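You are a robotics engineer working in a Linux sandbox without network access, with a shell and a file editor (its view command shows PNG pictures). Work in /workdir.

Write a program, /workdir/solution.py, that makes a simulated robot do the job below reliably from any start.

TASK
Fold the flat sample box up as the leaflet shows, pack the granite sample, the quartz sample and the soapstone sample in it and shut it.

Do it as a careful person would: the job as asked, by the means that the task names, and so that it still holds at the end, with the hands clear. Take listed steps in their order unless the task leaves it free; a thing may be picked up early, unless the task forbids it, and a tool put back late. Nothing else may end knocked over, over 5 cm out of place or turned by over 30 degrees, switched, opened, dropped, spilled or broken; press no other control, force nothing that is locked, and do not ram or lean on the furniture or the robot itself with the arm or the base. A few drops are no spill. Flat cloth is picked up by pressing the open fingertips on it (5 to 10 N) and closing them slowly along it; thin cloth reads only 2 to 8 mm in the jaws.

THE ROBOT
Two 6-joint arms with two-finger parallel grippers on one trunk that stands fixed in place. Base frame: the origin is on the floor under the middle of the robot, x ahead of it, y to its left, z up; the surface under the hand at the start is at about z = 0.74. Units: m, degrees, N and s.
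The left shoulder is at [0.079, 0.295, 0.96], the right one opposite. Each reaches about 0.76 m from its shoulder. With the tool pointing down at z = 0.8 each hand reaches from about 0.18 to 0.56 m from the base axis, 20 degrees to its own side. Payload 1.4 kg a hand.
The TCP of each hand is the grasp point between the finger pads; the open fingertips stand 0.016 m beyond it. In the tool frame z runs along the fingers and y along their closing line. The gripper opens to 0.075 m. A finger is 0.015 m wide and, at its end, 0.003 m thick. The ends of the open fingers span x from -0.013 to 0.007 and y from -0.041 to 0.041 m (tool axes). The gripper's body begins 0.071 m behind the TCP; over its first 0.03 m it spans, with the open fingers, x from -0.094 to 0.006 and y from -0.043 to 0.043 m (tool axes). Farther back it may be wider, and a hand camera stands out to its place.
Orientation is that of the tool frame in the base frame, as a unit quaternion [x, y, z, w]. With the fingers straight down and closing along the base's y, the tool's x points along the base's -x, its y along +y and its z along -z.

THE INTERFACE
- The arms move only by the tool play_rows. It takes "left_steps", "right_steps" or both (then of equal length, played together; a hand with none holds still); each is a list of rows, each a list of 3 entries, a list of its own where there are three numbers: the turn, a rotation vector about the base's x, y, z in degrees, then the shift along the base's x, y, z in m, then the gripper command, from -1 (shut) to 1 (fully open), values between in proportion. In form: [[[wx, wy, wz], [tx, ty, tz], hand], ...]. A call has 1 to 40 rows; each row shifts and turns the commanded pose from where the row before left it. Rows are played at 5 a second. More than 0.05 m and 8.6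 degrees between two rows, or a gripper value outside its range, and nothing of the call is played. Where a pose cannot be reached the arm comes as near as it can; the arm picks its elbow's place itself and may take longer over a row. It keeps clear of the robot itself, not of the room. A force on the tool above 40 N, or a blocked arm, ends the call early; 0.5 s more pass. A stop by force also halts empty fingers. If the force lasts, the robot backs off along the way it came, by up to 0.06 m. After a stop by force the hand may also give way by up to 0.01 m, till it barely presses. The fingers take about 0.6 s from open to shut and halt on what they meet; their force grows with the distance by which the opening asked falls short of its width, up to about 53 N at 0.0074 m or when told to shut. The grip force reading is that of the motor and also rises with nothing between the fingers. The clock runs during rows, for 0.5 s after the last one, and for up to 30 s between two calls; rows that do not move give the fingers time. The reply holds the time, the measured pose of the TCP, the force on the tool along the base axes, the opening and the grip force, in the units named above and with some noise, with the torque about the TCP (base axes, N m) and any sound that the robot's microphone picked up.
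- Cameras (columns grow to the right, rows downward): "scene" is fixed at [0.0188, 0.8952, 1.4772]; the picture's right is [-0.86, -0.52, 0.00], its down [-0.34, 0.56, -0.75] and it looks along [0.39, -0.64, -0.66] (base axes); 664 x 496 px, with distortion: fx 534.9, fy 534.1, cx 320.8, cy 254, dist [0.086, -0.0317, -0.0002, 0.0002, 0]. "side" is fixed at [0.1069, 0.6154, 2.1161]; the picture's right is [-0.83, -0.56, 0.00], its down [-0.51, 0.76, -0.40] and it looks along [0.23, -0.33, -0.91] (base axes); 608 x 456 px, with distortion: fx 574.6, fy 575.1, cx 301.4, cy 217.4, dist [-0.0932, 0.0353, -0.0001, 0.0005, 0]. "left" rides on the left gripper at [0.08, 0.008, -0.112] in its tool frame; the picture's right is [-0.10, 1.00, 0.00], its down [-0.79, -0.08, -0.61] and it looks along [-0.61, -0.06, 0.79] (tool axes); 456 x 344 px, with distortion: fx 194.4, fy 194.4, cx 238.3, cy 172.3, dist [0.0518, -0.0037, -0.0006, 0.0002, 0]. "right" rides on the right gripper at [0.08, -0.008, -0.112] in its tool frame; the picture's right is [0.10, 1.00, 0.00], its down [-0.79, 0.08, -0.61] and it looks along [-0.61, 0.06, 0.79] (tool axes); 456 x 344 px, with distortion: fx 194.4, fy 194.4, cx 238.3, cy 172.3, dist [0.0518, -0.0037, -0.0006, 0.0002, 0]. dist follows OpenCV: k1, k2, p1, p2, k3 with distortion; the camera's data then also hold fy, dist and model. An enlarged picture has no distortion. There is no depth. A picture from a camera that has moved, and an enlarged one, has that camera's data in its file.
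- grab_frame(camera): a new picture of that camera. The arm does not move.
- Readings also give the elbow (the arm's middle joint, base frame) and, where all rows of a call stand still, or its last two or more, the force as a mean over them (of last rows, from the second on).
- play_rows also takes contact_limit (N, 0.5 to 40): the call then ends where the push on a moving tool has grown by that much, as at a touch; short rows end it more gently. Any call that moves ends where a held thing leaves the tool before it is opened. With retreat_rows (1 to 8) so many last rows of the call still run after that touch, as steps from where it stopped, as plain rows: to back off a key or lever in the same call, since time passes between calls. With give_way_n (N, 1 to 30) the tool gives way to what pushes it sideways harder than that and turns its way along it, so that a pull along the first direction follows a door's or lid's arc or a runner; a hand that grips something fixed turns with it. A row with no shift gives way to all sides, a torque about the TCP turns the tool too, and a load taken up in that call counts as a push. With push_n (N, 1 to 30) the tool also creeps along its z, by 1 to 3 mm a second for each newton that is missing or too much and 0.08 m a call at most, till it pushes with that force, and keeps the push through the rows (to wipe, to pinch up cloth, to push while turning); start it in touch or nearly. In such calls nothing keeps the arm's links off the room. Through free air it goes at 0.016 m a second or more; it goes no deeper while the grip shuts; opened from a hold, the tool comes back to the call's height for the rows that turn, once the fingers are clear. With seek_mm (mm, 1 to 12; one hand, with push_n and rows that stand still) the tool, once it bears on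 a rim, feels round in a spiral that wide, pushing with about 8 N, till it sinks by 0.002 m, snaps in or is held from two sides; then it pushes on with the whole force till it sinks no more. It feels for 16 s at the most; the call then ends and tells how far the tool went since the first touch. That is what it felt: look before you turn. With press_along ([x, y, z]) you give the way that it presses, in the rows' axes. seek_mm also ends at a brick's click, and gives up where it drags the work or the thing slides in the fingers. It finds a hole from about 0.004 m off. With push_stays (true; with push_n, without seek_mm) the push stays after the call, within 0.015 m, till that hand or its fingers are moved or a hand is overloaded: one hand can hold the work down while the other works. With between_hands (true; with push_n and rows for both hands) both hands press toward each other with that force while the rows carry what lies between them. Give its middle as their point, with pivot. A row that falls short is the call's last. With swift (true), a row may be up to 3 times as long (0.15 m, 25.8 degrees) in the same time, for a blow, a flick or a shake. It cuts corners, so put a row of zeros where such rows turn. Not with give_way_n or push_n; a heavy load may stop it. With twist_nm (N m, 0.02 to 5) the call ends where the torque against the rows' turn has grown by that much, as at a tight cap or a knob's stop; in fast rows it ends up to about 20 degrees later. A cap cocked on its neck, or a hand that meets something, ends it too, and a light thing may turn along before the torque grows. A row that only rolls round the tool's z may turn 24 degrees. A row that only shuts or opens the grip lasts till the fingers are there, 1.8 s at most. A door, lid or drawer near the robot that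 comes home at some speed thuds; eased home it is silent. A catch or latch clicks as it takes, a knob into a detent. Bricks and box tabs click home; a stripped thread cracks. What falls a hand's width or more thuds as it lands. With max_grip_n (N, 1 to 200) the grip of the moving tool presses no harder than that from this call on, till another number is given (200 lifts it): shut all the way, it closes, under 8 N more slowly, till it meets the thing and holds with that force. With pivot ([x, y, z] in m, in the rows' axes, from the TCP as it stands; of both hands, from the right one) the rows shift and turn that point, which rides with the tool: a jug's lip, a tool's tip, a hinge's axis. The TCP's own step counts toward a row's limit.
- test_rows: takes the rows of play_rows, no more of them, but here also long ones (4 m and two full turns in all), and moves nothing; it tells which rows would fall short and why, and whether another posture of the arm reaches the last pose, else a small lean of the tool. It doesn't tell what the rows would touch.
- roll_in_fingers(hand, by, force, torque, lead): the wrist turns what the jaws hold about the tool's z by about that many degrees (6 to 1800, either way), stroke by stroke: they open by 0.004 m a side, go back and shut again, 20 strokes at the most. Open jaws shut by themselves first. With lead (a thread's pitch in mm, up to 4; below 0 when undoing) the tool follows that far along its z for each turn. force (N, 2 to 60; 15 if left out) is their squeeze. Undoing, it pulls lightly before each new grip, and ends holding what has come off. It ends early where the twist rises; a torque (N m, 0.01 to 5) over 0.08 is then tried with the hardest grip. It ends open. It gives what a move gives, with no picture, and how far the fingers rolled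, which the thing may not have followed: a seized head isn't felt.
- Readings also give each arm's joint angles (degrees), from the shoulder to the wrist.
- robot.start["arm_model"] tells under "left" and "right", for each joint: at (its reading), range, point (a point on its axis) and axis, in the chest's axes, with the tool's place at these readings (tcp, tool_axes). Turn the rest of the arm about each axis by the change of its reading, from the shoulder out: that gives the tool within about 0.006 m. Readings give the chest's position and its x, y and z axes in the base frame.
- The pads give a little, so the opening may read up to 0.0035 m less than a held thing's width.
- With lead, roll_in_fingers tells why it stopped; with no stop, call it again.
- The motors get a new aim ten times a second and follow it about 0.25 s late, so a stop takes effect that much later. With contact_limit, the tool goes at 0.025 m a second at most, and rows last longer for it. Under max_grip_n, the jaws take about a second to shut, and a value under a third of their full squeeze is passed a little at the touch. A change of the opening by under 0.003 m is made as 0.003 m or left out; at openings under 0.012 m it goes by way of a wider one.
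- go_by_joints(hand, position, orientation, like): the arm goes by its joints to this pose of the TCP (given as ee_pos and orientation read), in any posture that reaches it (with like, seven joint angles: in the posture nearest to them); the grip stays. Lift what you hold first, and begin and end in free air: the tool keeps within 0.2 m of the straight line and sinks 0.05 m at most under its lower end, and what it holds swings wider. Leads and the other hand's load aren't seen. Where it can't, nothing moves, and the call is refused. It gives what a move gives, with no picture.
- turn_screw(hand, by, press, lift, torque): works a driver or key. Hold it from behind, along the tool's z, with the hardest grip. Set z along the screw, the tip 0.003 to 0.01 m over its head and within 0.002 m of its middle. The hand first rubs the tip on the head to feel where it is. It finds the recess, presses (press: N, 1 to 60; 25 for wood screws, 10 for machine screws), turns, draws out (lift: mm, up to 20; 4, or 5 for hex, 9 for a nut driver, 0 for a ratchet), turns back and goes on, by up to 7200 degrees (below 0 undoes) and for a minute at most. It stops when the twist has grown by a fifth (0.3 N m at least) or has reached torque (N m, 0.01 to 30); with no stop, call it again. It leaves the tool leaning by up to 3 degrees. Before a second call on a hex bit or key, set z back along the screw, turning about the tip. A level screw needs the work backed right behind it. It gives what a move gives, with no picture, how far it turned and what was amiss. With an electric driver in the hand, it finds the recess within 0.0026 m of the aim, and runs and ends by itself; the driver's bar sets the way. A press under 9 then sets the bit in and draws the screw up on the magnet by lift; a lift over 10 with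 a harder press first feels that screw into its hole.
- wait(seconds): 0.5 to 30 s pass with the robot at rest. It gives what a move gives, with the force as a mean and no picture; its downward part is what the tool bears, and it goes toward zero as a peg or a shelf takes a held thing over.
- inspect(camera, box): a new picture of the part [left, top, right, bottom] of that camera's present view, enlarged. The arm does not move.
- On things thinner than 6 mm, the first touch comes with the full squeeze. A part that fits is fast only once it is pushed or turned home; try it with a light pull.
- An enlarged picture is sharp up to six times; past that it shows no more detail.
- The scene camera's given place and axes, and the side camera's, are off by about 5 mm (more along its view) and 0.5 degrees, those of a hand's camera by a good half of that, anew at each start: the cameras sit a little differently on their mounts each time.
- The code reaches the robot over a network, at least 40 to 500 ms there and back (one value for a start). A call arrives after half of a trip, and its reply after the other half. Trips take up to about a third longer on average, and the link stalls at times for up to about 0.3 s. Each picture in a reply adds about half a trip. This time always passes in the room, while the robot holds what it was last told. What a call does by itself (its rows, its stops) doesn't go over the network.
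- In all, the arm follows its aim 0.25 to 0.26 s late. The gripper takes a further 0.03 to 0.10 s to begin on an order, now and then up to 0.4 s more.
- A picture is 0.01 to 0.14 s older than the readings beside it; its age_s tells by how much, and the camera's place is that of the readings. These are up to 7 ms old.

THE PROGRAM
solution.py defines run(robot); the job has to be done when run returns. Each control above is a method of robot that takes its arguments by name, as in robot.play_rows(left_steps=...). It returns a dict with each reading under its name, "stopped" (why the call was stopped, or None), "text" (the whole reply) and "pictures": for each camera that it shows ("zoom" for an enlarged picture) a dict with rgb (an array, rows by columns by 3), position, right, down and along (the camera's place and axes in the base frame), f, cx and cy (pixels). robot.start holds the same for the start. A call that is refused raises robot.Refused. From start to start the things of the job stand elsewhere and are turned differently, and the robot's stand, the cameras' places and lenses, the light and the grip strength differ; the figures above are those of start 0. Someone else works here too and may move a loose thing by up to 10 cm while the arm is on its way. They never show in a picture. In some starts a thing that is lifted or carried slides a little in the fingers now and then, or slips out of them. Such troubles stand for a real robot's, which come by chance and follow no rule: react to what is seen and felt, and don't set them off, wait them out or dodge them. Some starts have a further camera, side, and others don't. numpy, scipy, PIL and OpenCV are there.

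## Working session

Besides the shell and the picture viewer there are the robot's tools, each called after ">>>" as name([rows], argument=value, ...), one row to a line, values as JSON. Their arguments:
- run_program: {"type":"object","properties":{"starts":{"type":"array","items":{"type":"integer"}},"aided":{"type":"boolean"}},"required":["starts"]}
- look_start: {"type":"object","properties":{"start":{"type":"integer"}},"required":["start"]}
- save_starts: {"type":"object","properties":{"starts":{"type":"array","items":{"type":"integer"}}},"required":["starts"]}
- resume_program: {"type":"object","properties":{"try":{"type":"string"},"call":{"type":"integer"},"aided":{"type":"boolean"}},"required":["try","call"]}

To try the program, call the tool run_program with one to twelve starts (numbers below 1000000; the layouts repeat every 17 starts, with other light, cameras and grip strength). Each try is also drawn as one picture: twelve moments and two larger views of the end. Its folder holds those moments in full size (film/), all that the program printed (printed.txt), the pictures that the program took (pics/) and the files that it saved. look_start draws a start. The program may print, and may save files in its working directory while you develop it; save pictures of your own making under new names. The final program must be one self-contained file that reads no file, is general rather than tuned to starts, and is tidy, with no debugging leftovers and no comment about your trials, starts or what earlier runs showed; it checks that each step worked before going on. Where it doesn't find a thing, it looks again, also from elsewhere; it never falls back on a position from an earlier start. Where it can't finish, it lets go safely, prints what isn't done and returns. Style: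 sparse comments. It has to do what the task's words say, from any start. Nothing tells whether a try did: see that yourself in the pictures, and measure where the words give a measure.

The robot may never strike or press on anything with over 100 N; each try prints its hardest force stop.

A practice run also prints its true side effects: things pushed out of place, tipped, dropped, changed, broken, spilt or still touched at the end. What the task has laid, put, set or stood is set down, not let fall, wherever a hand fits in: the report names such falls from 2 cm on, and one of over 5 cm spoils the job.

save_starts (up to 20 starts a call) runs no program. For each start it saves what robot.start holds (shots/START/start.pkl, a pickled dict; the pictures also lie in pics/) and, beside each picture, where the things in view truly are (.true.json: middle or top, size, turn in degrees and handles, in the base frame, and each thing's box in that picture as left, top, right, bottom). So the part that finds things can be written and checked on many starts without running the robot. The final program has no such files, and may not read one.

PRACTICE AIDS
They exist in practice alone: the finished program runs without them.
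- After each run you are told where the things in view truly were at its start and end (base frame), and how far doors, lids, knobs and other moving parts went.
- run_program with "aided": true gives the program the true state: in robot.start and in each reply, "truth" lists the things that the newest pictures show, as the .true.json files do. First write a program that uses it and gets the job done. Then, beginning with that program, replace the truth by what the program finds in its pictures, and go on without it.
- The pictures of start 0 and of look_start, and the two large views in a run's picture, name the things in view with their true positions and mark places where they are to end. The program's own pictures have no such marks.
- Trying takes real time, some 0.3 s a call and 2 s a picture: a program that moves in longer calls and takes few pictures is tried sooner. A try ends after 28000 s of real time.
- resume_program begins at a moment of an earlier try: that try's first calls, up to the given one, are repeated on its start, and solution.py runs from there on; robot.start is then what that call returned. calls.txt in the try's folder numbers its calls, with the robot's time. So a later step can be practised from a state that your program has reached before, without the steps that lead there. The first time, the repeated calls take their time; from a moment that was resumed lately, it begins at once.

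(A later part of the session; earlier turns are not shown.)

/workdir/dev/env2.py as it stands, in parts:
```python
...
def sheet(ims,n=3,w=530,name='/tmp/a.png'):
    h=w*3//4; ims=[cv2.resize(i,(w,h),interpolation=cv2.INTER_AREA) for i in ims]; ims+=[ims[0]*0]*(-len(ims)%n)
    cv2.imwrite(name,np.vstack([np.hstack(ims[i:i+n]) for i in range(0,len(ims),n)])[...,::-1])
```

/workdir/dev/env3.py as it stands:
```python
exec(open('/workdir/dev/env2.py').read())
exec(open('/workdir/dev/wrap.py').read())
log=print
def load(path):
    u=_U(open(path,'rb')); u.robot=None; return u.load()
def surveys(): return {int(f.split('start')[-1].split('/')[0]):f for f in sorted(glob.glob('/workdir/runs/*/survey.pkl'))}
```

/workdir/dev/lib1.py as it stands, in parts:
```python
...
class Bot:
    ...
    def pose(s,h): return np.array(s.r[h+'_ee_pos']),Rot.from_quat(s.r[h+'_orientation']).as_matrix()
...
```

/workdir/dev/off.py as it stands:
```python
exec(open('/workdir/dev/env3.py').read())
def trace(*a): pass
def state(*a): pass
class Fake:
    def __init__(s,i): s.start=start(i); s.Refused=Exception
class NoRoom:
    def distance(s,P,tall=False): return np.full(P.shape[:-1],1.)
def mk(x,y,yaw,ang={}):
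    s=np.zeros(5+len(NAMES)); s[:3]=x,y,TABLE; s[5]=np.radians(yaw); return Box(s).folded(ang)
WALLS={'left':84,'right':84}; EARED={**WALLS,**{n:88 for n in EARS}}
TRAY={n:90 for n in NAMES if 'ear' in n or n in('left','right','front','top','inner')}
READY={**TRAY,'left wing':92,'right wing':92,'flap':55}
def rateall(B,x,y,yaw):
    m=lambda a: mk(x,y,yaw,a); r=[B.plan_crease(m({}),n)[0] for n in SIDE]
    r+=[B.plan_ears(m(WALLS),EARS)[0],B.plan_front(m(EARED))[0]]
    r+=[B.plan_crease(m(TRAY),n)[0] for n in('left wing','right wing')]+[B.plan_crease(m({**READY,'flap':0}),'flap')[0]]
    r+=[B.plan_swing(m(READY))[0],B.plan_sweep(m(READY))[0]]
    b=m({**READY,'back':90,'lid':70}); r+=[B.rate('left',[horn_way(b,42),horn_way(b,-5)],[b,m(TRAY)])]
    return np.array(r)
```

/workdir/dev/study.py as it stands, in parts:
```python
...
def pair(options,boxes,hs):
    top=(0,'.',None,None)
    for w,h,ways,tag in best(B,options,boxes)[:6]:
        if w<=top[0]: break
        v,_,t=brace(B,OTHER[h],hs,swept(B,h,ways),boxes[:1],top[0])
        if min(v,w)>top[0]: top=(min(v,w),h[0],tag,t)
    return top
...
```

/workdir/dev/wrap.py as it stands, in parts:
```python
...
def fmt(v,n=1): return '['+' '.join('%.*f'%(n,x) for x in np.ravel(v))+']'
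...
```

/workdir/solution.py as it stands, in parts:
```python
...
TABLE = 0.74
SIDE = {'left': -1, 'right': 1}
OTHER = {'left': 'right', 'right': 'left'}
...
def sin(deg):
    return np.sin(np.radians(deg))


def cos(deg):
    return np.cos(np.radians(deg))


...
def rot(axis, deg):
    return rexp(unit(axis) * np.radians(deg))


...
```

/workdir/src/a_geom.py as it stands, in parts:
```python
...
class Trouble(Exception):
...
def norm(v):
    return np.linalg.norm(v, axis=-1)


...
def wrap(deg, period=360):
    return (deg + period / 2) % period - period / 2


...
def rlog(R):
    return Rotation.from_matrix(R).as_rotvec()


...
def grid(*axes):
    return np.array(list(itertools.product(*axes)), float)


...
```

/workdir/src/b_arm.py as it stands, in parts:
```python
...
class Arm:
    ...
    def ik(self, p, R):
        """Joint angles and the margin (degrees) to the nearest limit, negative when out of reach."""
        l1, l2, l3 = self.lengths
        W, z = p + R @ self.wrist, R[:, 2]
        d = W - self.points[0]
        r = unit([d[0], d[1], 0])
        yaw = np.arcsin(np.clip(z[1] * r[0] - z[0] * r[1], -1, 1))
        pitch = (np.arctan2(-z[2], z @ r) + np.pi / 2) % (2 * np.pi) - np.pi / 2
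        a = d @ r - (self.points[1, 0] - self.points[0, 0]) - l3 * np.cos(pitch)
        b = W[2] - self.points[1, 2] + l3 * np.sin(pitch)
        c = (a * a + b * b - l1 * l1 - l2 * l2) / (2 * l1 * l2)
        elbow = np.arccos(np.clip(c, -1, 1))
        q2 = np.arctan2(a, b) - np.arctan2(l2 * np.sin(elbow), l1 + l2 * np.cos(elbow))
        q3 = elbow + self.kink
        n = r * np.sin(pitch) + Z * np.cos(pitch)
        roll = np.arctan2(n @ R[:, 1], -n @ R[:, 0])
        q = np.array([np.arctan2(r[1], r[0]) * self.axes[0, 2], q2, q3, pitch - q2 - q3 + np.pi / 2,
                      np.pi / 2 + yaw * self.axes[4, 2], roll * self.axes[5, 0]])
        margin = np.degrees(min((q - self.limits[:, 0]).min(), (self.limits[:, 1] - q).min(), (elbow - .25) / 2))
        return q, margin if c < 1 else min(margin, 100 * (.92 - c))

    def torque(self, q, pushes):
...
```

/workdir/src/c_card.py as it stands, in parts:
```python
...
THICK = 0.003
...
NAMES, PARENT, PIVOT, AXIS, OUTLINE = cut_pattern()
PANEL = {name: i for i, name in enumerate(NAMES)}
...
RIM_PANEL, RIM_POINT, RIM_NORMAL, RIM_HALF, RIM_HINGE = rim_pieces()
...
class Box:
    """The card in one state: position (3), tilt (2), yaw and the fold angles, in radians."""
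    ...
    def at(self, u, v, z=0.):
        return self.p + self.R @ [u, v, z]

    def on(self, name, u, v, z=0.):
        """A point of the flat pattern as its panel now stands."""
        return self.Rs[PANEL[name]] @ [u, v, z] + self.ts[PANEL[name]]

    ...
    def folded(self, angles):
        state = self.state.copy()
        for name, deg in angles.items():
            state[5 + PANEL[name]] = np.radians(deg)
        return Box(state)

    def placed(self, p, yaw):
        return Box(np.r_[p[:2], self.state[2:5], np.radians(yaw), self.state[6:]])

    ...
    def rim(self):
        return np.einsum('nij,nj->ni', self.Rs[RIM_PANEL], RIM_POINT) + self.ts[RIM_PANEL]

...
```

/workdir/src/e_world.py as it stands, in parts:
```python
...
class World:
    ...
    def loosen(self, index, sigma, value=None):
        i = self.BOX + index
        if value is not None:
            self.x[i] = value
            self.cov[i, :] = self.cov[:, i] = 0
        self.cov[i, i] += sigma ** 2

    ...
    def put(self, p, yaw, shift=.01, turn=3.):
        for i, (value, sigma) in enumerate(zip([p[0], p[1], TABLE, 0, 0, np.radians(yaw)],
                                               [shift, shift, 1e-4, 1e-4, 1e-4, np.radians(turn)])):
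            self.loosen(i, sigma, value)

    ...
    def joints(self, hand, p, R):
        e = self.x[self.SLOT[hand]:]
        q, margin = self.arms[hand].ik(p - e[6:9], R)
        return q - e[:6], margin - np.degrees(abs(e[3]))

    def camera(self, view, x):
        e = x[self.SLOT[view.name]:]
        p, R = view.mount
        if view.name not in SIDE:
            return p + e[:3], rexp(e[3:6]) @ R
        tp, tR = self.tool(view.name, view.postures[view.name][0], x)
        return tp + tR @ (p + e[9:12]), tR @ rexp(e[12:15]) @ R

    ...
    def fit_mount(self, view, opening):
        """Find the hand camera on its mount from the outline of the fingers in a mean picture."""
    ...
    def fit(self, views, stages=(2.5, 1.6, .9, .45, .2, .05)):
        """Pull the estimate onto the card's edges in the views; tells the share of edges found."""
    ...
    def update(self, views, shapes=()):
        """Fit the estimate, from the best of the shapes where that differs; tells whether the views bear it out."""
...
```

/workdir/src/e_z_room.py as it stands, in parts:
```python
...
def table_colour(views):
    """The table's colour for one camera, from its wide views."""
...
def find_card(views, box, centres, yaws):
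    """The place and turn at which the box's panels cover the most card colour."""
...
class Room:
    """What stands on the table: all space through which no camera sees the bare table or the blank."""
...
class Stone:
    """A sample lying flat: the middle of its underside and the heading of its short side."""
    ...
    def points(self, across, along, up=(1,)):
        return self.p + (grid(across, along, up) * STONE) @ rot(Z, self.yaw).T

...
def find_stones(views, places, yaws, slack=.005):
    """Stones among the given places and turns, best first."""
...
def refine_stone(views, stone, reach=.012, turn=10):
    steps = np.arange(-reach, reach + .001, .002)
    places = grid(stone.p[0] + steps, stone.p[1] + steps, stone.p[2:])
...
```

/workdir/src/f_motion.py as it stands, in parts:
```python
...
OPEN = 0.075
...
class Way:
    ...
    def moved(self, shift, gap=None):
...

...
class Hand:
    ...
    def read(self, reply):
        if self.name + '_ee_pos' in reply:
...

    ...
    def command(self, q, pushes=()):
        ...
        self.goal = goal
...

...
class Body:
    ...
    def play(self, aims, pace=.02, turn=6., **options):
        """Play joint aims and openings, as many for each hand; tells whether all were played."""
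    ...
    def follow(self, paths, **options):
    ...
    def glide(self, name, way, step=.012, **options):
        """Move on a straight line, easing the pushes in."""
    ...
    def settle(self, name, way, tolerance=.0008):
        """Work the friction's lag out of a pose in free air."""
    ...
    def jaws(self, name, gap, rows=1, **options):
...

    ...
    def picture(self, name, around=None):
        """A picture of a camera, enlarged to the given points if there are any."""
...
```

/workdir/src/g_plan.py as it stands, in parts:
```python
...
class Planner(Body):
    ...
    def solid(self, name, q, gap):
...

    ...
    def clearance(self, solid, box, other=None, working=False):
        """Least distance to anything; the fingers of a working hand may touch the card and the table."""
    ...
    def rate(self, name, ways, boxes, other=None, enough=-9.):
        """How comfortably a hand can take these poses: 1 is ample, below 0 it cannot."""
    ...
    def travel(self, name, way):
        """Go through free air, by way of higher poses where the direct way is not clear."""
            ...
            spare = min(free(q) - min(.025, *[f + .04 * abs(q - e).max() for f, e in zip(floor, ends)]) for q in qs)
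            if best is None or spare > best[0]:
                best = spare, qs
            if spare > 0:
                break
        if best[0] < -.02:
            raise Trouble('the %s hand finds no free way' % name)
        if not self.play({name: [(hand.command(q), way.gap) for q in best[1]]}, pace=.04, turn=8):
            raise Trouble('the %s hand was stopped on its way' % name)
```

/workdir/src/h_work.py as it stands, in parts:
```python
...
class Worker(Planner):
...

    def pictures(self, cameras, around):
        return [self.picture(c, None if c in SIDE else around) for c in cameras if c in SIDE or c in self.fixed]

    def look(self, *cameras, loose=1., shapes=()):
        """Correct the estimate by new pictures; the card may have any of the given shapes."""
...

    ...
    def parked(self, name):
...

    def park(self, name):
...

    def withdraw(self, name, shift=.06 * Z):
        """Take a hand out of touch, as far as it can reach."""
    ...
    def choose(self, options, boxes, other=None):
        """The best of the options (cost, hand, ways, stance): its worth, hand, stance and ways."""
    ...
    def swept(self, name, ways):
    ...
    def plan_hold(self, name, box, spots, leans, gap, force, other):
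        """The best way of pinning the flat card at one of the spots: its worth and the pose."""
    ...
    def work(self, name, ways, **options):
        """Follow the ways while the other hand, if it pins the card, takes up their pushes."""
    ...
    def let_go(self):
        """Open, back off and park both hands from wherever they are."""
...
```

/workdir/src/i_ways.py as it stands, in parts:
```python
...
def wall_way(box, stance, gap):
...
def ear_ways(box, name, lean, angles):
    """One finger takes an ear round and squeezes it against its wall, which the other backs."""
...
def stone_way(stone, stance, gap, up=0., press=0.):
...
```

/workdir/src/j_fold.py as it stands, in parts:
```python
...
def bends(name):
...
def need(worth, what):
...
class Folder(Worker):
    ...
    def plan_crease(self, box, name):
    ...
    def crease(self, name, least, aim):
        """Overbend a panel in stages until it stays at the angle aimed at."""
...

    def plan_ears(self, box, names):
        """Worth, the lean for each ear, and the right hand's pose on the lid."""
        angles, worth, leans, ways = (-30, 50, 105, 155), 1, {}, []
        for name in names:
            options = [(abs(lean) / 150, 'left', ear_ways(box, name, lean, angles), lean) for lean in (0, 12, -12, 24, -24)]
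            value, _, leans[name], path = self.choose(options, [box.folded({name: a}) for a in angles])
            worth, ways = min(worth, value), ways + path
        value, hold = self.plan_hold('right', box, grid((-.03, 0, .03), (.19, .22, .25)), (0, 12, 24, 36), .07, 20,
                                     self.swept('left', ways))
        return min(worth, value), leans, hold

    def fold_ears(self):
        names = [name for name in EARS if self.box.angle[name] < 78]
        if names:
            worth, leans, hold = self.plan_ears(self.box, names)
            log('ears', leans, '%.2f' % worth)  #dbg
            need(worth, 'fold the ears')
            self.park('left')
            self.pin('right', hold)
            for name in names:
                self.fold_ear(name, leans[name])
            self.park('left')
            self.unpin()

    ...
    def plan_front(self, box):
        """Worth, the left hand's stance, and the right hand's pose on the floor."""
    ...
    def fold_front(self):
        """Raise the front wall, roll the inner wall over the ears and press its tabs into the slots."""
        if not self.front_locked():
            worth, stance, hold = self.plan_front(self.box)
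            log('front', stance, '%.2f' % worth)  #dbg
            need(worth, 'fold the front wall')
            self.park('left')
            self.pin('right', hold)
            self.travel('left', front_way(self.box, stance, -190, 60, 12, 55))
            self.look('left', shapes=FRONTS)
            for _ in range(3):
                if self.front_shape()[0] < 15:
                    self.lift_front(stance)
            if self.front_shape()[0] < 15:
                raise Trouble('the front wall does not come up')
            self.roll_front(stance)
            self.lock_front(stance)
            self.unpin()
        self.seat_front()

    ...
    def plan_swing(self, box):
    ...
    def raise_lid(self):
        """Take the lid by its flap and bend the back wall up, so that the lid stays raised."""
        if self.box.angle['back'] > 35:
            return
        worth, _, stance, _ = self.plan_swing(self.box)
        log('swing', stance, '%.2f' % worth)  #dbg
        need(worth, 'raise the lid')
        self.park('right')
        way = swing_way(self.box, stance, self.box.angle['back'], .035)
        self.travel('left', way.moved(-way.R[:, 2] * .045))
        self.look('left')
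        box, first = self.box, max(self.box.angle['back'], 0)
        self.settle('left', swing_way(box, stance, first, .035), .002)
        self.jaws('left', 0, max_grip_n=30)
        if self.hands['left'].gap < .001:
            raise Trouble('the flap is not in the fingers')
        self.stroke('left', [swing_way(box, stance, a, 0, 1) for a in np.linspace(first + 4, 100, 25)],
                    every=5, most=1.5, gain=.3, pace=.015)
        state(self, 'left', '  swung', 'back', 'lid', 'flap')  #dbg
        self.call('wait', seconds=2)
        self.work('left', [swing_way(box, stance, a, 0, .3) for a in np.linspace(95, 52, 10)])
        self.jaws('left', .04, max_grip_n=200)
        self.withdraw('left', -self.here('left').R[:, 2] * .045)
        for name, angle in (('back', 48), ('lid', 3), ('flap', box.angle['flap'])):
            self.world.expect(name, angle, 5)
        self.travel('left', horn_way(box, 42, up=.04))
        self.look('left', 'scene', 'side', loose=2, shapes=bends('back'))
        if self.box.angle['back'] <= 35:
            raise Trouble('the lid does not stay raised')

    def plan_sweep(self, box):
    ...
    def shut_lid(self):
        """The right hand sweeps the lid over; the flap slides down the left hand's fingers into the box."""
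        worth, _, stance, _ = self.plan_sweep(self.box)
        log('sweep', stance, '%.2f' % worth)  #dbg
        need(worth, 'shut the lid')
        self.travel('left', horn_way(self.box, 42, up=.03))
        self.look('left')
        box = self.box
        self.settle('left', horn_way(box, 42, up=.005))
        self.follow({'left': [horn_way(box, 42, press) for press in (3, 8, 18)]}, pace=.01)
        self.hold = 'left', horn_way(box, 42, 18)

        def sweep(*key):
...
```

```bash
cd /workdir; cat > src/k_job.py <<'EOF'
# ---------------------------------------------------------------- the job

LOOKOUTS = (('right', 5, NEAR), ('left', 30, NEAR), ('left', 25, FAR), ('left', -5, FAR), ('left', -30, FAR),
            ('left', -25, NEAR), ('left', -60, NEAR), ('right', 25, FAR), ('right', 50, NEAR))
WALLS = dict.fromkeys(SIDE, 84)
EARED = {**WALLS, **dict.fromkeys(EARS, 88)}
TRAY = dict.fromkeys([*EARED, 'front', 'top', 'inner'], 90)
READY = {**TRAY, 'left wing': 92, 'right wing': 92, 'flap': 55}
BERTHS = .055, -.055, 0
CARRY = TABLE + .043


class Job(Folder):

    def __init__(self, robot):
        super().__init__(robot)
        for name in SIDE:
            self.world.fit_mount(self.view(name, robot.start['pictures'][name]), self.hands[name].gap)
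        self.room, self.bench, self.stones, self.tours = None, None, {}, 0

    def tour(self):
        """Pictures of the whole table from both hands and the fixed cameras, a little differently each time."""
        views, offset = [], (0, 9, -9)[self.tours % 3]
        self.tours += 1
        for name, turn, pitch in (*LOOKOUTS, ('right', PARKING['right'] - offset, NEAR)):
            hand, start = self.hands[name], self.hands[name].posture
            way = np.radians([turn + offset, *pitch, 90, 0]) - start
            steps = np.linspace(0, 1, int(abs(way).max() / .08) + 2)[1:]
            if not self.play({name: [(hand.command(start + way * t), OPEN) for t in steps]}, pace=.045, turn=8):
                raise Trouble('the %s hand was stopped on its way' % name)
            if len(views) < len(LOOKOUTS):
                views.append(self.picture(name))
        return views + self.pictures(self.fixed, grid((.2, .8), (-.4, .7), [TABLE]))

    def locate(self, views, centres, yaws, shapes=()):
        """Find the box anew among the given places and turns."""
        p, yaw = find_card(views, self.box, centres, yaws)
        before, trials = (self.world.x.copy(), self.world.cov.copy()), []
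        for flip in (0, 180) if np.ptp(yaws) > 180 else (0,):
            centre = p + flip / 180 * .135 * rot(Z, yaw) @ Y
            steps = np.arange(-.03, .031, .006)
            self.world.put(*find_card(views, self.box, centre + grid(steps, steps, [0]), yaw + flip + np.arange(-8, 9, 2)))
            self.world.update(views, shapes)
            trials.append((self.world.fit(views), self.world.x, self.world.cov))
            self.world.x, self.world.cov = before[0].copy(), before[1].copy()
            for view in views:
                view.p, view.R = self.world.camera(view, self.world.x)
        share, x, cov = max(trials, key=lambda trial: trial[0])
        log('locate', ['%.2f' % t[0] for t in trials])  #dbg
        if share < .36:
            raise Trouble('the box is not to be found')
        self.world.x, self.world.cov = x, cov
        for view in views:
            view.p, view.R = self.world.camera(view, x)

    def survey(self):
        first = [] if self.tours else [self.view(name, picture) for name, picture in self.robot.start['pictures'].items()]
        views = first + self.tour()
        for name in {view.name for view in views}:
            own = [view for view in views if view.name == name]
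            colour = table_colour(own)
            if colour is None:
                views = [view for view in views if view.name != name]
            else:
                self.tables[name] = colour
                for view in own:
                    view.table = colour
        self.locate(views, grid(np.arange(.2, .65, .025), np.arange(-.15, .5, .025), [TABLE]), np.arange(-180, 180, 8))
        self.room = Room(views, self.box)
        self.find_samples(views)

    def find_samples(self, views):
        places = grid(np.arange(.2, .72, .006), np.arange(-.42, .56, .006), [TABLE + .008])
        found = [s for s in find_stones(views, places[self.room.distance(places, True) > .01], range(0, 180, 10)) if s.score > .47]
        found = [refine_stone(views, stone, .008) or stone for stone in found[:4]]
        unlike = {(name, stone): stone.unlike(name, views) for name in TINTS for stone in found}
        picks = itertools.permutations(found + [None] * (len(TINTS) - len(found)), len(TINTS))
        best = min(picks, key=lambda pick: sum(unlike.get(pair, 0) for pair in zip(TINTS, pick)))
        self.stones = {name: stone for name, stone in zip(TINTS, best) if stone}
        log_stones(self, found)  #dbg

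    def recover(self, shapes):
        """After a setback: find the box again, and what now stands around it."""
        if self.room is None:
            return
        box, steps = self.box, np.arange(-.13, .131, .02)
        for name in NAMES[1:]:
            self.world.loosen(5 + PANEL[name], np.radians(3))
        for name in SIDE:
            self.park(name)
        views = self.tour()
        self.locate(views, box.p + grid(steps, steps, [0]), box.yaw + np.arange(-48, 49, 8), shapes)
        self.room = Room(views, self.box)
        self.find_samples(views)

    # ------------------------------------------------------------ bringing the blank to where both hands can work

    def crowding(self, box, poses):
        """How closely things, or the table's near edge, press on the card at each pose (x, y, yaw)."""
        Q = (box.rim()[RIM_HINGE == 0][::2] - box.p) @ box.R
        c, s = cos(poses[:, 2:]), sin(poses[:, 2:])
        P = np.stack([poses[:, :1] + c * Q[:, 0] - s * Q[:, 1], poses[:, 1:2] + s * Q[:, 0] + c * Q[:, 1],
                      TABLE + Q[:, 2] + 0 * c], -1)
        return (np.maximum(1 - np.minimum(self.room.distance(P), P[..., 0] - .12) / .03, 0) ** 3).sum(1)

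    def rate_bench(self, pose, enough):
        flat, worth = Box(np.r_[pose[:2], TABLE, 0, 0, np.radians(pose[2]), np.zeros(len(NAMES) - 1)]), 1
        tray, ready = flat.folded(TRAY), flat.folded(READY)
        for plan in (lambda: self.plan_sweep(ready), lambda: self.plan_swing(ready), lambda: self.plan_front(flat.folded(EARED)),
                     lambda: self.plan_ears(flat.folded(WALLS), EARS),
                     *[lambda name=name: self.plan_crease(tray, name) for name in ('left wing', 'right wing', 'flap')]):
            if worth > enough:
                worth = min(worth, plan()[0])
        return worth

    def choose_bench(self):
        """The pose of the blank, with its lid toward the right hand, at which all later folds have most room."""
        poses = grid(np.arange(.32, .41, .02), np.arange(.3, .43, .02), np.arange(-190, -166, 5))
        costs = self.crowding(self.box.folded(dict.fromkeys(SIDE, 0)), poses) / 3
        costs += (((poses - (.36, .35, -180)) / (.08, .1, 30)) ** 2).sum(1)
        best = -9, None
        for i in np.argsort(costs)[:25]:
            if .65 - costs[i] > best[0]:
                worth = min(self.rate_bench(poses[i], best[0] + costs[i]), .65) - costs[i]
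                best = max(best, (worth, poses[i]), key=lambda pair: pair[0])
        log('bench', fmt(best[1], 2), '%.2f' % best[0])  #dbg
        return best[1]

    def route(self, box, goal):
        """Poses that slide the box to the goal, keeping it off the other things."""
        step = np.array([.02, .02, 5])
        low = np.array([-5, -20, -36])
        shape = np.array([16, 26, 72])
        cells = grid(*[range(n) for n in shape]).astype(int)
        poses = goal + (cells + low) * step
        toll = 1 + 3 * self.crowding(box, poses) + 300 * np.maximum(.31 - poses[:, 0], 0)
        links = []
        for move in grid(*[(-1, 0, 1)] * 3).astype(int)[14:]:
            ends = (cells + move) % (99, 99, shape[2])
            a = np.flatnonzero((ends < shape).all(1))
            b = np.ravel_multi_index(ends[a].T, shape)
            links.append((norm(move * (1, 1, .8)) * (toll[a] + toll[b]), a, b))
        cost, a, b = (np.concatenate(column) for column in zip(*links))
        before = csgraph.dijkstra(csr_matrix((cost, (a, b)), shape=(len(cells),) * 2), False,
                                  np.ravel_multi_index(-low, shape), True)[1]
        here = np.r_[box.p[:2], box.yaw]
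        path, i = [here], norm(wrap(poses - here) / step).argmin()
        while before[i] >= 0:
            i = before[i]
            path.append(path[-1] + wrap(poses[i] - path[-1]))
        path = np.array(path + [path[-1] + wrap(goal - path[-1])] * (len(path) == 1))
        path[1:-1] = (path[:-2] + path[1:-1] + path[2:]) / 3
        return path

    def plan_drag(self, boxes):
        """The grip on a standing side wall that takes the box farthest along its route."""
        best = 0, None, None, 0
        walls = [wall for wall in SIDE if boxes[0].angle[wall] > 65]
        for name, stance in itertools.product(SIDE, itertools.product(walls, (0, .035, -.035), (0, 18, -18), (1, -1))):
            other, count, least = self.parked(OTHER[name]), 0, 1
            for box in boxes:
                worth = self.rate(name, [wall_way(box, stance, .02)], [box], other, .25)
                if worth <= .25:
                    break
                count, least = count + 1, min(least, worth)
            value = count + 2 * least - abs(stance[1]) * 30 - abs(stance[2]) / 15 + 3 * (count == len(boxes))
            if count > 1 and value > best[0]:
                best = value, name, stance, count
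        return best[1:]

    def place_box(self):
        if self.bench is None:
            self.bench = self.choose_bench()
        for leg in range(10):
            box = self.box
            off = wrap(np.r_[box.p[:2], box.yaw] - self.bench)
            if norm(off[:2]) < .014 + .002 * leg and abs(off[2]) < 3.5 + .5 * leg:
                return
            boxes = [box.placed(pose, pose[2]) for pose in self.route(box, self.bench)]
            name, stance, count = self.plan_drag(boxes)
            log('drag', name, stance, count, len(boxes), fmt(off, 3))  #dbg
            if name is None:
                raise Trouble('there is no room to slide the box')
            self.drag(name, stance, boxes[:count])
        raise Trouble('the box does not come to its place')

    def drag(self, name, stance, boxes):
        self.park(OTHER[name])
        self.travel(name, wall_way(self.box, stance, .035).moved(Z * .05))
        self.look(name, loose=2)
        self.glide(name, wall_way(self.box, stance, .035))
        self.jaws(name, 0, max_grip_n=35)
        if not .0005 < self.hands[name].gap < .006:
            raise Trouble('the wall is not in the fingers')
        self.follow({name: [wall_way(box, stance, 0) for box in boxes[1:] + boxes[-1:]]}, pace=.015, turn=4)
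        self.jaws(name, .035, max_grip_n=200)
        asked, here = wall_way(boxes[-1], stance, 0), self.here(name)
        turn = np.degrees(rlog(here.R @ asked.R.T)[2])
        self.world.put(here.p + rot(Z, turn) @ (boxes[-1].p - asked.p), boxes[-1].yaw + turn, .012, 5)
        self.withdraw(name)
        self.look(name, 'scene', 'side')

    def raise_sides(self):
        for name in sorted(SIDE, key=lambda name: -self.plan_crease(self.box, name)[0]):
            if max(self.box.angle[wall] for wall in SIDE) > 65 and self.plan_crease(self.box, name)[0] < .7:
                self.place_box()
            self.crease(name, 77, 83)

    # ------------------------------------------------------------ the samples

    def berth_of(self, stone):
        """The berth in the box that a stone lies in, if any."""
        u, v, _ = (stone.p - self.box.p) @ self.box.R
        straight = abs(wrap(stone.yaw - self.box.yaw, 180)) < 12
        return next((berth for berth in BERTHS if straight and abs(u - berth) < .013 and abs(v) < .03), None)

    def plan_carry(self, name, stone, goals):
        """The best grip and path from a stone to one of the goals, each a list of places to pass."""
        box, options = self.box, []
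        for stops in goals:
            places = [np.r_[s.p[:2], s.yaw] for s in [stone, *stops]]
            path = []
            for a, b in zip(places, places[1:]):
                path += list(np.linspace(a, b, int(max(norm(b[:2] - a[:2]) / .02, abs(b[2] - a[2]) / 7)) + 2)[1:])
            path = [Stone(np.r_[x, y, CARRY], yaw) for x, y, yaw in path]
            for stance in itertools.product((1, -1), (0, 10, -10, 20, -20, 28, -28)):
                ways = [stone_way(stone, stance, .064, up) for up in (0, .06)]
                ways += [stone_way(s, stance, .045) for s in path[3::4] + stops[-1:]]
                options.append((abs(stance[1]) / 70 + len(path) / 200, name, ways, (stance, stops[-1], path)))
        return self.choose(options, [box])

    def plan_berthing(self, stone, berth):
        box, goals = self.box, []
        u, v, _ = (stone.p - box.p) @ box.R
        gates = [(0, .008)] if abs(u) < .1 and abs(v) < .08 else [(0, .17), (0, .008)]
        turn = wrap(box.yaw - stone.yaw, 180)
        for yaw in stone.yaw + turn + np.array([0, -180 * np.sign(turn)]):
            goals.append([Stone(box.at(*gate, THICK), yaw) for gate in gates + [(berth, .008)]])
        return self.plan_carry('left', stone, goals)

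    def plan_relay(self, stone, berth):
        """A carry by the right hand on to the flat lid, where the left hand can take the stone."""
        box = self.box
        turns = wrap(box.yaw - stone.yaw + np.array([0, 30, -30, 60, -60]), 180)
        spots = [Stone(box.at(0, v, THICK), stone.yaw + turn) for v in (.21, .24) for turn in turns]
        goals = [[spot] for spot in spots if self.plan_berthing(spot, berth)[0] > .3]
        return self.plan_carry('right', stone, goals)

    def sight_stone(self, name, sample, reach=.016):
        """Correct a sample's place by the hand's own camera."""
        stone = refine_stone([self.picture(name)], self.stones[sample], reach, 15)
        log_stone(self, sample, stone)  #dbg
        if stone is None or stone.score < .35:
            raise Trouble('the %s sample is not where it was' % sample)
        self.stones[sample] = stone
        return stone

    def carry(self, sample, name, stance, goal, path):
        hand = self.hands[name]

        def keep(ways, **options):
            self.work(name, ways, **options)
            if not .035 < hand.gap < .048:
                raise Trouble('the %s sample is not in the fingers' % sample)

        self.park(OTHER[name])
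        self.travel(name, stone_way(self.stones[sample], stance, .066, .065))
        stone = self.sight_stone(name, sample)
        self.settle(name, stone_way(stone, stance, .066, .035), .0015)
        stone.p[2] = TABLE
        self.glide(name, stone_way(stone, stance, .066), pace=.01)
        stone.p[2] += np.clip((self.here(name).p - stone_way(stone, stance, 0).p)[2] - .003, 0, 1)
        state(self, name, '  support %.1f' % ((stone.p[2] - TABLE) * 1000))  #dbg
        if stone.p[2] > TABLE + .02:
            raise Trouble('the fingers do not get down beside the %s sample' % sample)
        self.follow({name: [stone_way(stone, stance, .066)] * 2})
        self.jaws(name, 0)
        keep([stone_way(stone, stance, 0, up, -2.3 * min(1, up / .01)) for up in np.linspace(0, CARRY - stone.p[2], 5)[1:]])
        keep([stone_way(s, stance, 0, 0, -2.3) for s in path])
        keep([stone_way(goal, stance, 0, up, -2.3) for up in (.03, .022, .014, .008, .004, 0)], pace=.008)
        keep([stone_way(goal, stance, 0, 0, 4)] * 2)
        state(self, name, '  down')  #dbg
        self.jaws(name, .05, rows=2)
        self.follow({name: [stone_way(goal, stance, .05)]})
        self.withdraw(name, Z * .07)
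        self.stones[sample] = goal
        self.sight_stone(name, sample)

    def pack(self):
        for sample in TINTS:
            if sample not in self.stones:
                raise Trouble('the %s sample is not to be found' % sample)
            if self.berth_of(self.stones[sample]) is not None:
                continue
            taken = [self.berth_of(stone) for stone in self.stones.values()]
            berth = next(berth for berth in BERTHS if berth not in taken)
            worth, name, plan, _ = self.plan_berthing(self.stones[sample], berth)
            if worth < .3:
                value, name, relay, _ = self.plan_relay(self.stones[sample], berth)
                log('relay', sample, '%.2f %.2f' % (worth, value), relay and relay[0])  #dbg
                if value > worth:
                    need(value, 'take the %s sample' % sample)
                    self.carry(sample, 'right', *relay)
                    worth, name, plan, _ = self.plan_berthing(self.stones[sample], berth)
            log('berth', sample, '%.2f' % worth, plan and plan[0])  #dbg
            need(worth, 'pack the %s sample' % sample)
            self.carry(sample, 'left', *plan)
            self.look('left', 'scene')
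        if any(self.berth_of(stone) is None for stone in self.stones.values()):
            raise Trouble('a sample lies askew in the box')

    def crease_lid(self):
        for name, least, aim in (('left wing', 86, 95), ('right wing', 86, 95), ('flap', 46, 55)):
            self.crease(name, least, aim)

    def steps(self):
        """What is to be done, how, whether the box must be in its place for it, and the shapes it may be left in."""
        return [('find the blank', self.survey, False, []),
                ('raise the side walls', self.raise_sides, False, []),
                ('fold the ears in', self.fold_ears, True, []),
                ('fold the front wall', self.fold_front, True, FRONTS),
                ('pack the samples', self.pack, True, []),
                ("fold the lid's wings and flap", self.crease_lid, True, []),
                ('raise the lid', self.raise_lid, True, bends('back')),
                ('shut the lid', self.shut_lid, False, LIDS)]

    def attempt(self, step, placed, shapes):
        for again in range(6):
            try:
                if again:
                    self.recover(shapes)
                if placed:
                    self.place_box()
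                return step()
            except (Trouble, self.robot.Refused) as trouble:
                log('TROUBLE', trouble)  #dbg
                on_trouble(self, trouble)  #dbg
                self.let_go()
                reason = trouble
        raise Trouble(reason)


def run(robot):
    job = Job(robot)
    steps = job.steps()
    for i, (_, *step) in enumerate(steps):
        try:
            job.attempt(*step)
        except Trouble as trouble:
            print('Not done: %s (%s).' % (', '.join(what for what, *_ in steps[i:]), trouble))
            return
    print('The samples are packed and the box is shut.')
EOF
cat >> dev/off.py <<'EOF'
def log_stones(*a): pass
def log_stone(*a): pass
def job_of(i):
    B0,V,T=load('/tmp/sv%d.pkl'%i); B=Job(Fake(i)); B.world=B0.world; B.room=B0.room; B.hands=B0.hands; return B,V,T
EOF
cat > /tmp/t2.py <<'EOF'
exec(open('/workdir/dev/off.py').read())
import time
for i in (0,1,4,9,11,12,14,15):
    B,V,T=job_of(i); t=time.time(); box=B.box
    print(i,fmt(box.p[:2],2),'%.0f'%box.yaw,[(n,)+(lambda r:('%.2f'%r[0],r[1]))(B.plan_crease(box,n)) for n in SIDE])
    g=B.choose_bench(); print('   ',fmt(rateall(B,*g),2),'crowd %.2f'%B.crowding(box,g[None])[0],'%.0fs'%(time.time()-t))
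    w=max(SIDE,key=lambda n:B.plan_crease(box,n)[0]); box=box.folded({n:84 for n in SIDE if n==w or B.plan_crease(box,n)[0]>.7})
    P=B.route(box,g); print('    route',len(P),'crowd max %.2f'%B.crowding(box,P).max(),'%.0fs'%(time.time()-t)); bs=[box.placed(p,p[2]) for p in P]
    while len(bs)>1:
        h,s,c=B.plan_drag(bs); print('      ',h,s,c)
        if not h: break
        bs=bs[c-1:]
    print('    %.0fs'%(time.time()-t),flush=True)
EOF
OMP_NUM_THREADS=1 python3 /tmp/t2.py 2>&1 | sed 's/np.float64//g'
```

```text
0 [0.33 0.18] -100 [('left', '1.00', 'left'), ('right', '1.00', 'left')]
bench [0.36 0.36 -180.00] 0.62
    [1.00 1.00 0.63 0.85 1.00 1.00 1.00 0.85 0.73 0.86] crowd 0.00 5s
    route 17 crowd max 0.07 5s
       left ('left', 0, 0, -1) 17
    6s
1 [0.41 0.12] -102 [('left', '0.93', 'left'), ('right', '1.00', 'left')]
bench [0.36 0.34 -180.00] 0.60
    [0.93 1.00 0.62 0.85 1.00 1.00 1.00 0.85 0.79 1.00] crowd 0.02 9s
    route 17 crowd max 0.00 10s
       left ('right', 0, 0, 1) 17
    10s
4 [0.41 0.27] -108 [('left', '1.00', 'left'), ('right', '1.00', 'left')]
bench [0.34 0.34 -190.00] -0.20
    [1.00 1.00 0.33 0.00 1.00 0.64 1.00 0.52 1.00 -0.11] crowd 0.07 26s
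    route 17 crowd max 0.07 26s
       left ('left', 0, 0, -1) 17
    27s
9 [0.43 0.24] 25 [('left', '1.00', 'left'), ('right', '1.00', 'left')]
bench [0.36 0.38 -180.00] 0.54
    [1.00 1.00 0.63 0.71 1.00 1.00 1.00 0.79 0.70 0.61] crowd 0.00 24s
    route 32 crowd max 0.03 25s
       left ('left', 0, 0, 1) 32
    25s
11 [0.33 0.15] -2 [('left', '1.00', 'left'), ('right', '1.00', 'left')]
bench [0.36 0.34 -180.00] 0.61
    [1.00 1.00 0.62 0.88 1.00 1.00 1.00 0.85 0.79 1.00] crowd 0.00 11s
    route 37 crowd max 0.08 12s
       left ('right', 0, 0, 1) 37
    13s
12 [0.35 0.14] -81 [('left', '1.00', 'left'), ('right', '1.00', 'left')]
bench [0.36 0.38 -175.00] 0.22
    [1.00 1.00 0.34 0.85 1.00 1.00 1.00 0.85 0.38 1.00] crowd 0.00 41s
    route 20 crowd max 0.00 42s
       left ('left', 0, 0, -1) 20
    43s
14 [0.32 0.17] 36 [('left', '0.93', 'left'), ('right', '1.00', 'left')]
bench [0.36 0.34 -180.00] 0.61
    [1.00 1.00 0.62 0.88 1.00 1.00 1.00 0.85 0.89 1.00] crowd 0.00 5s
    route 34 crowd max 84.03 5s
       left ('right', 0, 0, -1) 34
    6s
15 [0.41 0.22] -80 [('left', '1.00', 'left'), ('right', '1.00', 'left')]
bench [0.34 0.38 -185.00] 0.09
    [1.00 1.00 0.27 0.42 1.00 1.00 1.00 0.61 0.87 0.39] crowd 0.00 24s
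    route 22 crowd max 0.52 25s
       left ('left', 0, 0, -1) 22
    26s
```

```bash
cd /workdir; cat > /tmp/t3.py <<'EOF'
exec(open('/workdir/dev/off.py').read())
ims=[]
for i in (4,12,15,14):
    B,V,T=job_of(i); box=B.box
    print(i,fmt(B.hands['left'].arm.points[0],3),fmt(B.hands['right'].arm.points[0],3),fmt(np.degrees(B.world.x[:6])),fmt(np.degrees(B.world.x[15:21])))
    for g in((.36,.35,-180),(.34,.36,-180)):
        print('  ',g,fmt(rateall(B,*g),2),'crowd %.2f'%B.crowding(box,np.array([g]))[0])
    R=B.room; B.room=NoRoom(); print('   noroom',fmt(rateall(B,.36,.35,-180),2)); B.room=R
    h=(R.fields[0]==0).sum(2); im=np.zeros((90,110,3),np.uint8); im[25:85,:100]=(np.clip(h*8+60,0,255)*(h>0))[...,None]
    im=cv2.resize(im,None,fx=5,fy=5,interpolation=cv2.INTER_NEAREST)
    px=lambda P:(np.c_[(P[:,1]+.325)*500,(P[:,0]+.005)*500]).astype(np.int32)
    for b,c in((box,(0,255,0)),(mk(.36,.35,-180),(255,0,0))):
        for n,o in zip(NAMES,OUTLINE): cv2.polylines(im,[px(np.array([b.on(n,*p) for p in o]))],True,c)
    ims.append(im[::-1,::-1].copy())
sheet(ims,2,560)
EOF
OMP_NUM_THREADS=1 python3 /tmp/t3.py 2>&1 | sed 's/np.float64//g'
```

```text
4 [0.060 0.300 0.919] [0.060 -0.300 0.919] [-0.3 -1.7 0.6 -8.5 -0.9 3.2] [0.1 -0.8 -0.3 -0.3 -0.4 -0.7]
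   (0.36, 0.35, -180) [1.00 1.00 -0.35 0.58 0.93 0.90 1.00 0.83 0.79 0.37] crowd 1.94
   (0.34, 0.36, -180) [1.00 1.00 -0.31 0.57 1.00 1.00 1.00 0.85 0.79 0.39] crowd 0.18
   noroom [1.00 1.00 -0.35 0.58 0.93 0.90 1.00 0.83 0.79 0.37]
12 [0.060 0.300 0.919] [0.060 -0.300 0.919] [-0.1 -1.7 0.2 0.8 -0.4 -1.3] [0.4 -1.6 1.0 2.9 0.6 1.7]
   (0.36, 0.35, -180) [1.00 1.00 -0.25 0.85 1.00 1.00 1.00 0.85 0.79 1.00] crowd 0.00
   (0.34, 0.36, -180) [1.00 1.00 -0.25 0.85 1.00 1.00 1.00 0.85 0.79 1.00] crowd 0.00
   noroom [1.00 1.00 0.62 0.85 1.00 1.00 1.00 0.85 0.79 1.00]
15 [0.060 0.300 0.919] [0.060 -0.300 0.919] [0.3 -2.0 0.2 1.8 0.7 -0.9] [-0.1 -0.8 -0.0 1.5 -0.7 -2.3]
   (0.36, 0.35, -180) [1.00 1.00 -0.32 0.85 1.00 1.00 1.00 0.85 0.79 1.00] crowd 2.82
   (0.34, 0.36, -180) [1.00 1.00 -0.19 0.85 1.00 1.00 1.00 0.85 0.79 1.00] crowd 0.55
   noroom [1.00 1.00 0.62 0.85 1.00 1.00 1.00 0.85 0.79 1.00]
14 [0.060 0.300 0.919] [0.060 -0.300 0.919] [0.1 -1.8 0.4 0.1 0.0 -2.0] [-0.2 -1.5 0.8 -0.1 -0.4 -3.2]
   (0.36, 0.35, -180) [1.00 1.00 0.62 0.88 1.00 1.00 1.00 0.85 0.79 1.00] crowd 0.00
   (0.34, 0.36, -180) [1.00 1.00 0.62 0.88 1.00 1.00 1.00 0.85 0.83 1.00] crowd 0.00
   noroom [1.00 1.00 0.62 0.88 1.00 1.00 1.00 0.85 0.79 1.00]
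```

View /tmp/a.png

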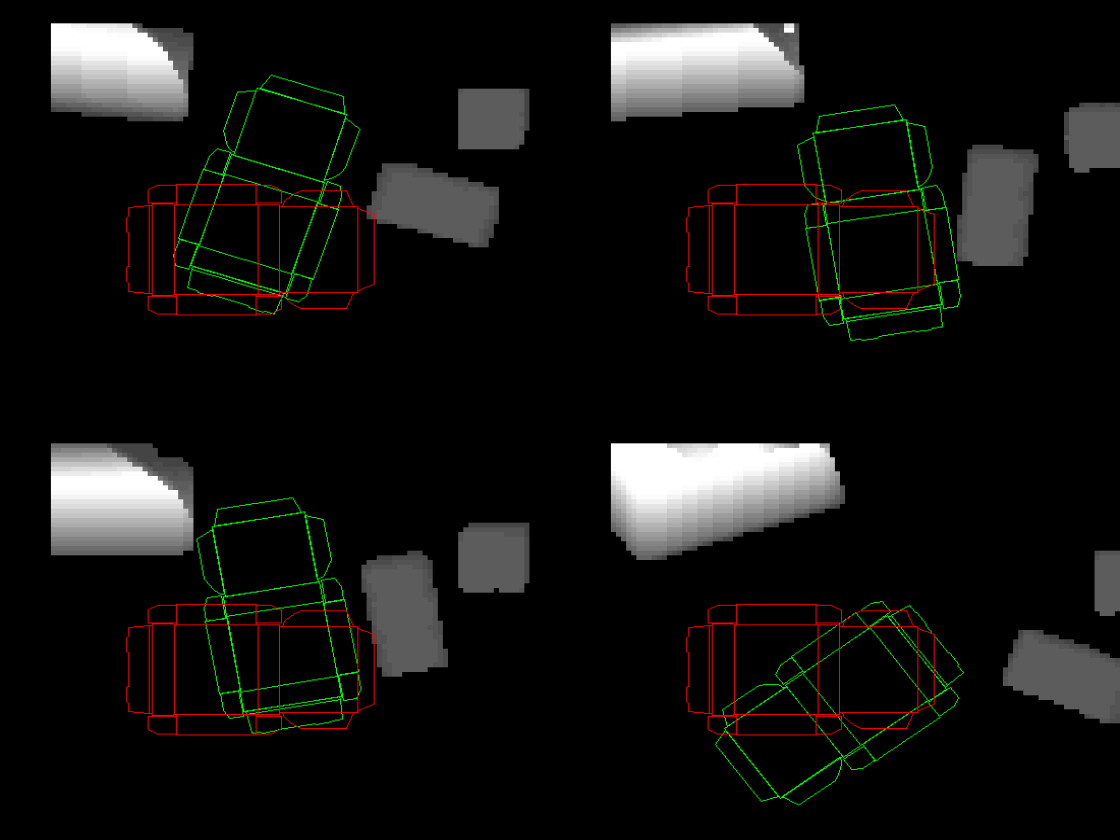

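```bash
cd /workdir; python3 - <<'E'
p='/workdir/src/b_arm.py'; s=open(p).read()
s=s.replace('''        margin = np.degrees(min((q - self.limits[:, 0]).min(), (self.limits[:, 1] - q).min(), (elbow - .25) / 2))
        return q, margin if c < 1 else min(margin, 100 * (.92 - c))
''','''        return q, self.margin(q) if c < 1 else min(self.margin(q), 100 * (.92 - c))

    def margin(self, q):
        return np.degrees(min((q - self.limits[:, 0]).min(), (self.limits[:, 1] - q).min(), (q[2] - self.kink - .25) / 2))
''')
open(p,'w').write(s)
p='/workdir/src/e_world.py'; s=open(p).read()
s=s.replace("return q - e[:6], margin - np.degrees(abs(e[3]))","return q - e[:6], min(margin, self.arms[hand].margin(q - e[:6]))")
open(p,'w').write(s)
E
cat > /tmp/t3.py <<'EOF'
exec(open('/workdir/dev/off.py').read())
for i in (4,12,15):
    B,V,T=job_of(i); print(i,fmt(np.degrees(B.hands['left'].arm.limits),0))
    box=mk(.36,.36,-180,WALLS); A=(-30,50,105,155); ways=[]
    for n in EARS:
        print(n,[ '%.2f/%.0f'%(B.rate('left',ear_ways(box,n,l,A),[box.folded({n:a}) for a in A]),min(B.world.joints('left',w.p,w.R)[1] for w in ear_ways(box,n,l,A))) for l in(0,12,-12,24,-24)])
    w,leans,hold=B.plan_ears(box,EARS); print(w,leans,fmt((hold.tip-box.p)@box.R,3),fmt(hold.R[:,2],2),fmt(hold.R[:,0],2))
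    S=B.swept('left',sum([ear_ways(box,n,leans[n],A) for n in EARS],[])); q,m=B.world.joints('right',hold.p,hold.R); s=B.solid('right',q,.07)
    print('margin %.1f'%m,'clear %.3f'%B.clearance(s,box,None,True),'other %.3f'%((cdist(s[0],S[0])-s[1][:,None]-S[1]).min()-.025))
EOF
OMP_NUM_THREADS=1 python3 /tmp/t3.py 2>&1 | sed 's/np.float64//g'
```

```text
4 [-148 173 -88 118 2 175 -88 88 2 178 -118 118]
left front ear ['1.00/15', '0.61/7', '1.00/20', '-1.07/-13', '1.00/23']
left back ear ['1.00/23', '1.00/25', '1.00/20', '1.00/20', '1.00/16']
right front ear ['1.00/43', '1.00/40', '1.00/38', '1.00/29', '1.00/33']
right back ear ['1.00/33', '1.00/25', '1.00/37', '1.00/16', '1.00/41']
-0.2583692972919216 {'left front ear': 0, 'left back ear': 0, 'right front ear': 0, 'right back ear': 0} [-0.027 0.245 0.007] [-0.29 0.51 -0.81] [-0.40 0.70 0.59]
margin 18.4 clear -0.002 other -0.002
12 [-148 173 -88 118 2 175 -88 88 2 178 -118 118]
left front ear ['1.00/23', '1.00/18', '1.00/27', '0.83/10', '1.00/31']
left back ear ['1.00/31', '1.00/28', '1.00/29', '1.00/22', '1.00/26']
right front ear ['1.00/36', '1.00/43', '1.00/30', '1.00/39', '1.00/25']
right back ear ['1.00/25', '1.00/21', '1.00/28', '1.00/16', '1.00/32']
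-0.2532864003134797 {'left front ear': 0, 'left back ear': 0, 'right front ear': 0, 'right back ear': 0} [-0.027 0.245 0.007] [-0.29 0.51 -0.81] [-0.40 0.70 0.59]
margin 20.0 clear -0.002 other 0.011
15 [-148 173 -88 118 2 175 -88 88 2 178 -118 118]
left front ear ['1.00/23', '1.00/17', '1.00/27', '0.79/9', '1.00/31']
left back ear ['1.00/31', '1.00/27', '1.00/29', '1.00/21', '1.00/26']
right front ear ['1.00/36', '1.00/44', '1.00/30', '1.00/38', '1.00/25']
right back ear ['1.00/24', '1.00/20', '1.00/27', '1.00/14', '1.00/31']
-0.22356637530425805 {'left front ear': 0, 'left back ear': 0, 'right front ear': 0, 'right back ear': 0} [0.033 0.245 0.007] [-0.29 0.51 -0.81] [-0.40 0.70 0.59]
margin 12.2 clear -0.002 other 0.001
```

```bash
cd /workdir; python3 - <<'E'
p='/workdir/src/j_fold.py'; s=open(p).read()
a=s.index('    def plan_ears'); b=s.index('    def fold_ears')
s=s[:a]+'''    def plan_ears(self, box, names):
        """Worth, the lean for each ear, and the right hand's pose on the lid."""
        angles, best = (-30, 50, 105, 155), (-9, None, None)
        for away in (0, 12, 24):
            worth, leans, ways = 1 - away / 100, {}, []
            for name in names:
                choices = (away,) if 'back' in name else (0, 12, -12, -24)
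                options = [(abs(lean) / 150, 'left', ear_ways(box, name, lean, angles), lean) for lean in choices]
                value, _, leans[name], path = self.choose(options, [box.folded({name: a}) for a in angles])
                worth, ways = min(worth, value), ways + path
            if worth > best[0]:
                value, hold = self.plan_hold('right', box, grid((-.04, 0, .04), (.22, .245, .27)), (0, 12, 24, 36), .07, 20,
                                             self.swept('left', ways))
                best = max(best, (min(worth, value), leans, hold), key=lambda plan: plan[0])
        return best

'''+s[b:]
open(p,'w').write(s)
p='/workdir/src/k_job.py'; s=open(p).read()
s=s.replace('''        return (np.maximum(1 - np.minimum(self.room.distance(P), P[..., 0] - .12) / .03, 0) ** 3).sum(1)''',
'''        return (np.maximum(1 - self.room.distance(P) / .03, 0) ** 3 + np.clip(.15 - P[..., 0], 0, .05)).sum(1)''')
open(p,'w').write(s)
E
sed -i 's/for i in (0,1,4,9,11,12,14,15)/for i in (1,4,9,12,14,15)/' /tmp/t2.py; OMP_NUM_THREADS=1 python3 /tmp/t2.py 2>&1 | sed 's/np.float64//g'
```

```text
1 [0.41 0.12] -102 [('left', '0.93', 'left'), ('right', '1.00', 'left')]
bench [0.36 0.34 -180.00] 0.63
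    [0.93 1.00 0.80 0.88 1.00 1.00 1.00 0.85 0.79 1.00] crowd 0.02 7s
    route 17 crowd max 0.00 8s
       left ('right', 0, 0, 1) 17
    8s
4 [0.41 0.27] -108 [('left', '1.00', 'left'), ('right', '1.00', 'left')]
bench [0.34 0.36 -180.00] 0.44
    [1.00 1.00 0.88 0.57 1.00 1.00 1.00 0.85 0.80 0.39] crowd 0.18 11s
    route 15 crowd max 0.18 11s
       left ('left', 0, 0, -1) 15
    12s
9 [0.43 0.24] 25 [('left', '1.00', 'left'), ('right', '1.00', 'left')]
bench [0.36 0.34 -180.00] 0.64
    [1.00 1.00 0.88 0.88 1.00 1.00 1.00 0.85 0.79 1.00] crowd 0.00 5s
    route 32 crowd max 0.01 6s
       left ('left', 0, 0, 1) 32
    7s
12 [0.35 0.14] -81 [('left', '1.00', 'left'), ('right', '1.00', 'left')]
bench [0.36 0.34 -180.00] 0.64
    [1.00 1.00 0.80 0.88 1.00 1.00 1.00 0.85 0.94 1.00] crowd 0.00 6s
    route 21 crowd max 0.00 7s
       left ('left', 0, 0, -1) 21
    8s
14 [0.32 0.17] 36 [('left', '0.93', 'left'), ('right', '1.00', 'left')]
bench [0.36 0.34 -180.00] 0.64
    [1.00 1.00 0.88 0.88 1.00 1.00 1.00 0.85 0.87 1.00] crowd 0.00 6s
    route 33 crowd max 0.51 6s
       left ('right', 0, 0, -1) 33
    7s
15 [0.41 0.22] -80 [('left', '1.00', 'left'), ('right', '1.00', 'left')]
bench [0.36 0.38 -180.00] 0.56
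    [1.00 1.00 0.80 0.82 1.00 1.00 1.00 0.85 0.82 0.72] crowd 0.01 5s
    route 21 crowd max 0.52 6s
       left ('left', 0, 0, -1) 21
    7s
```

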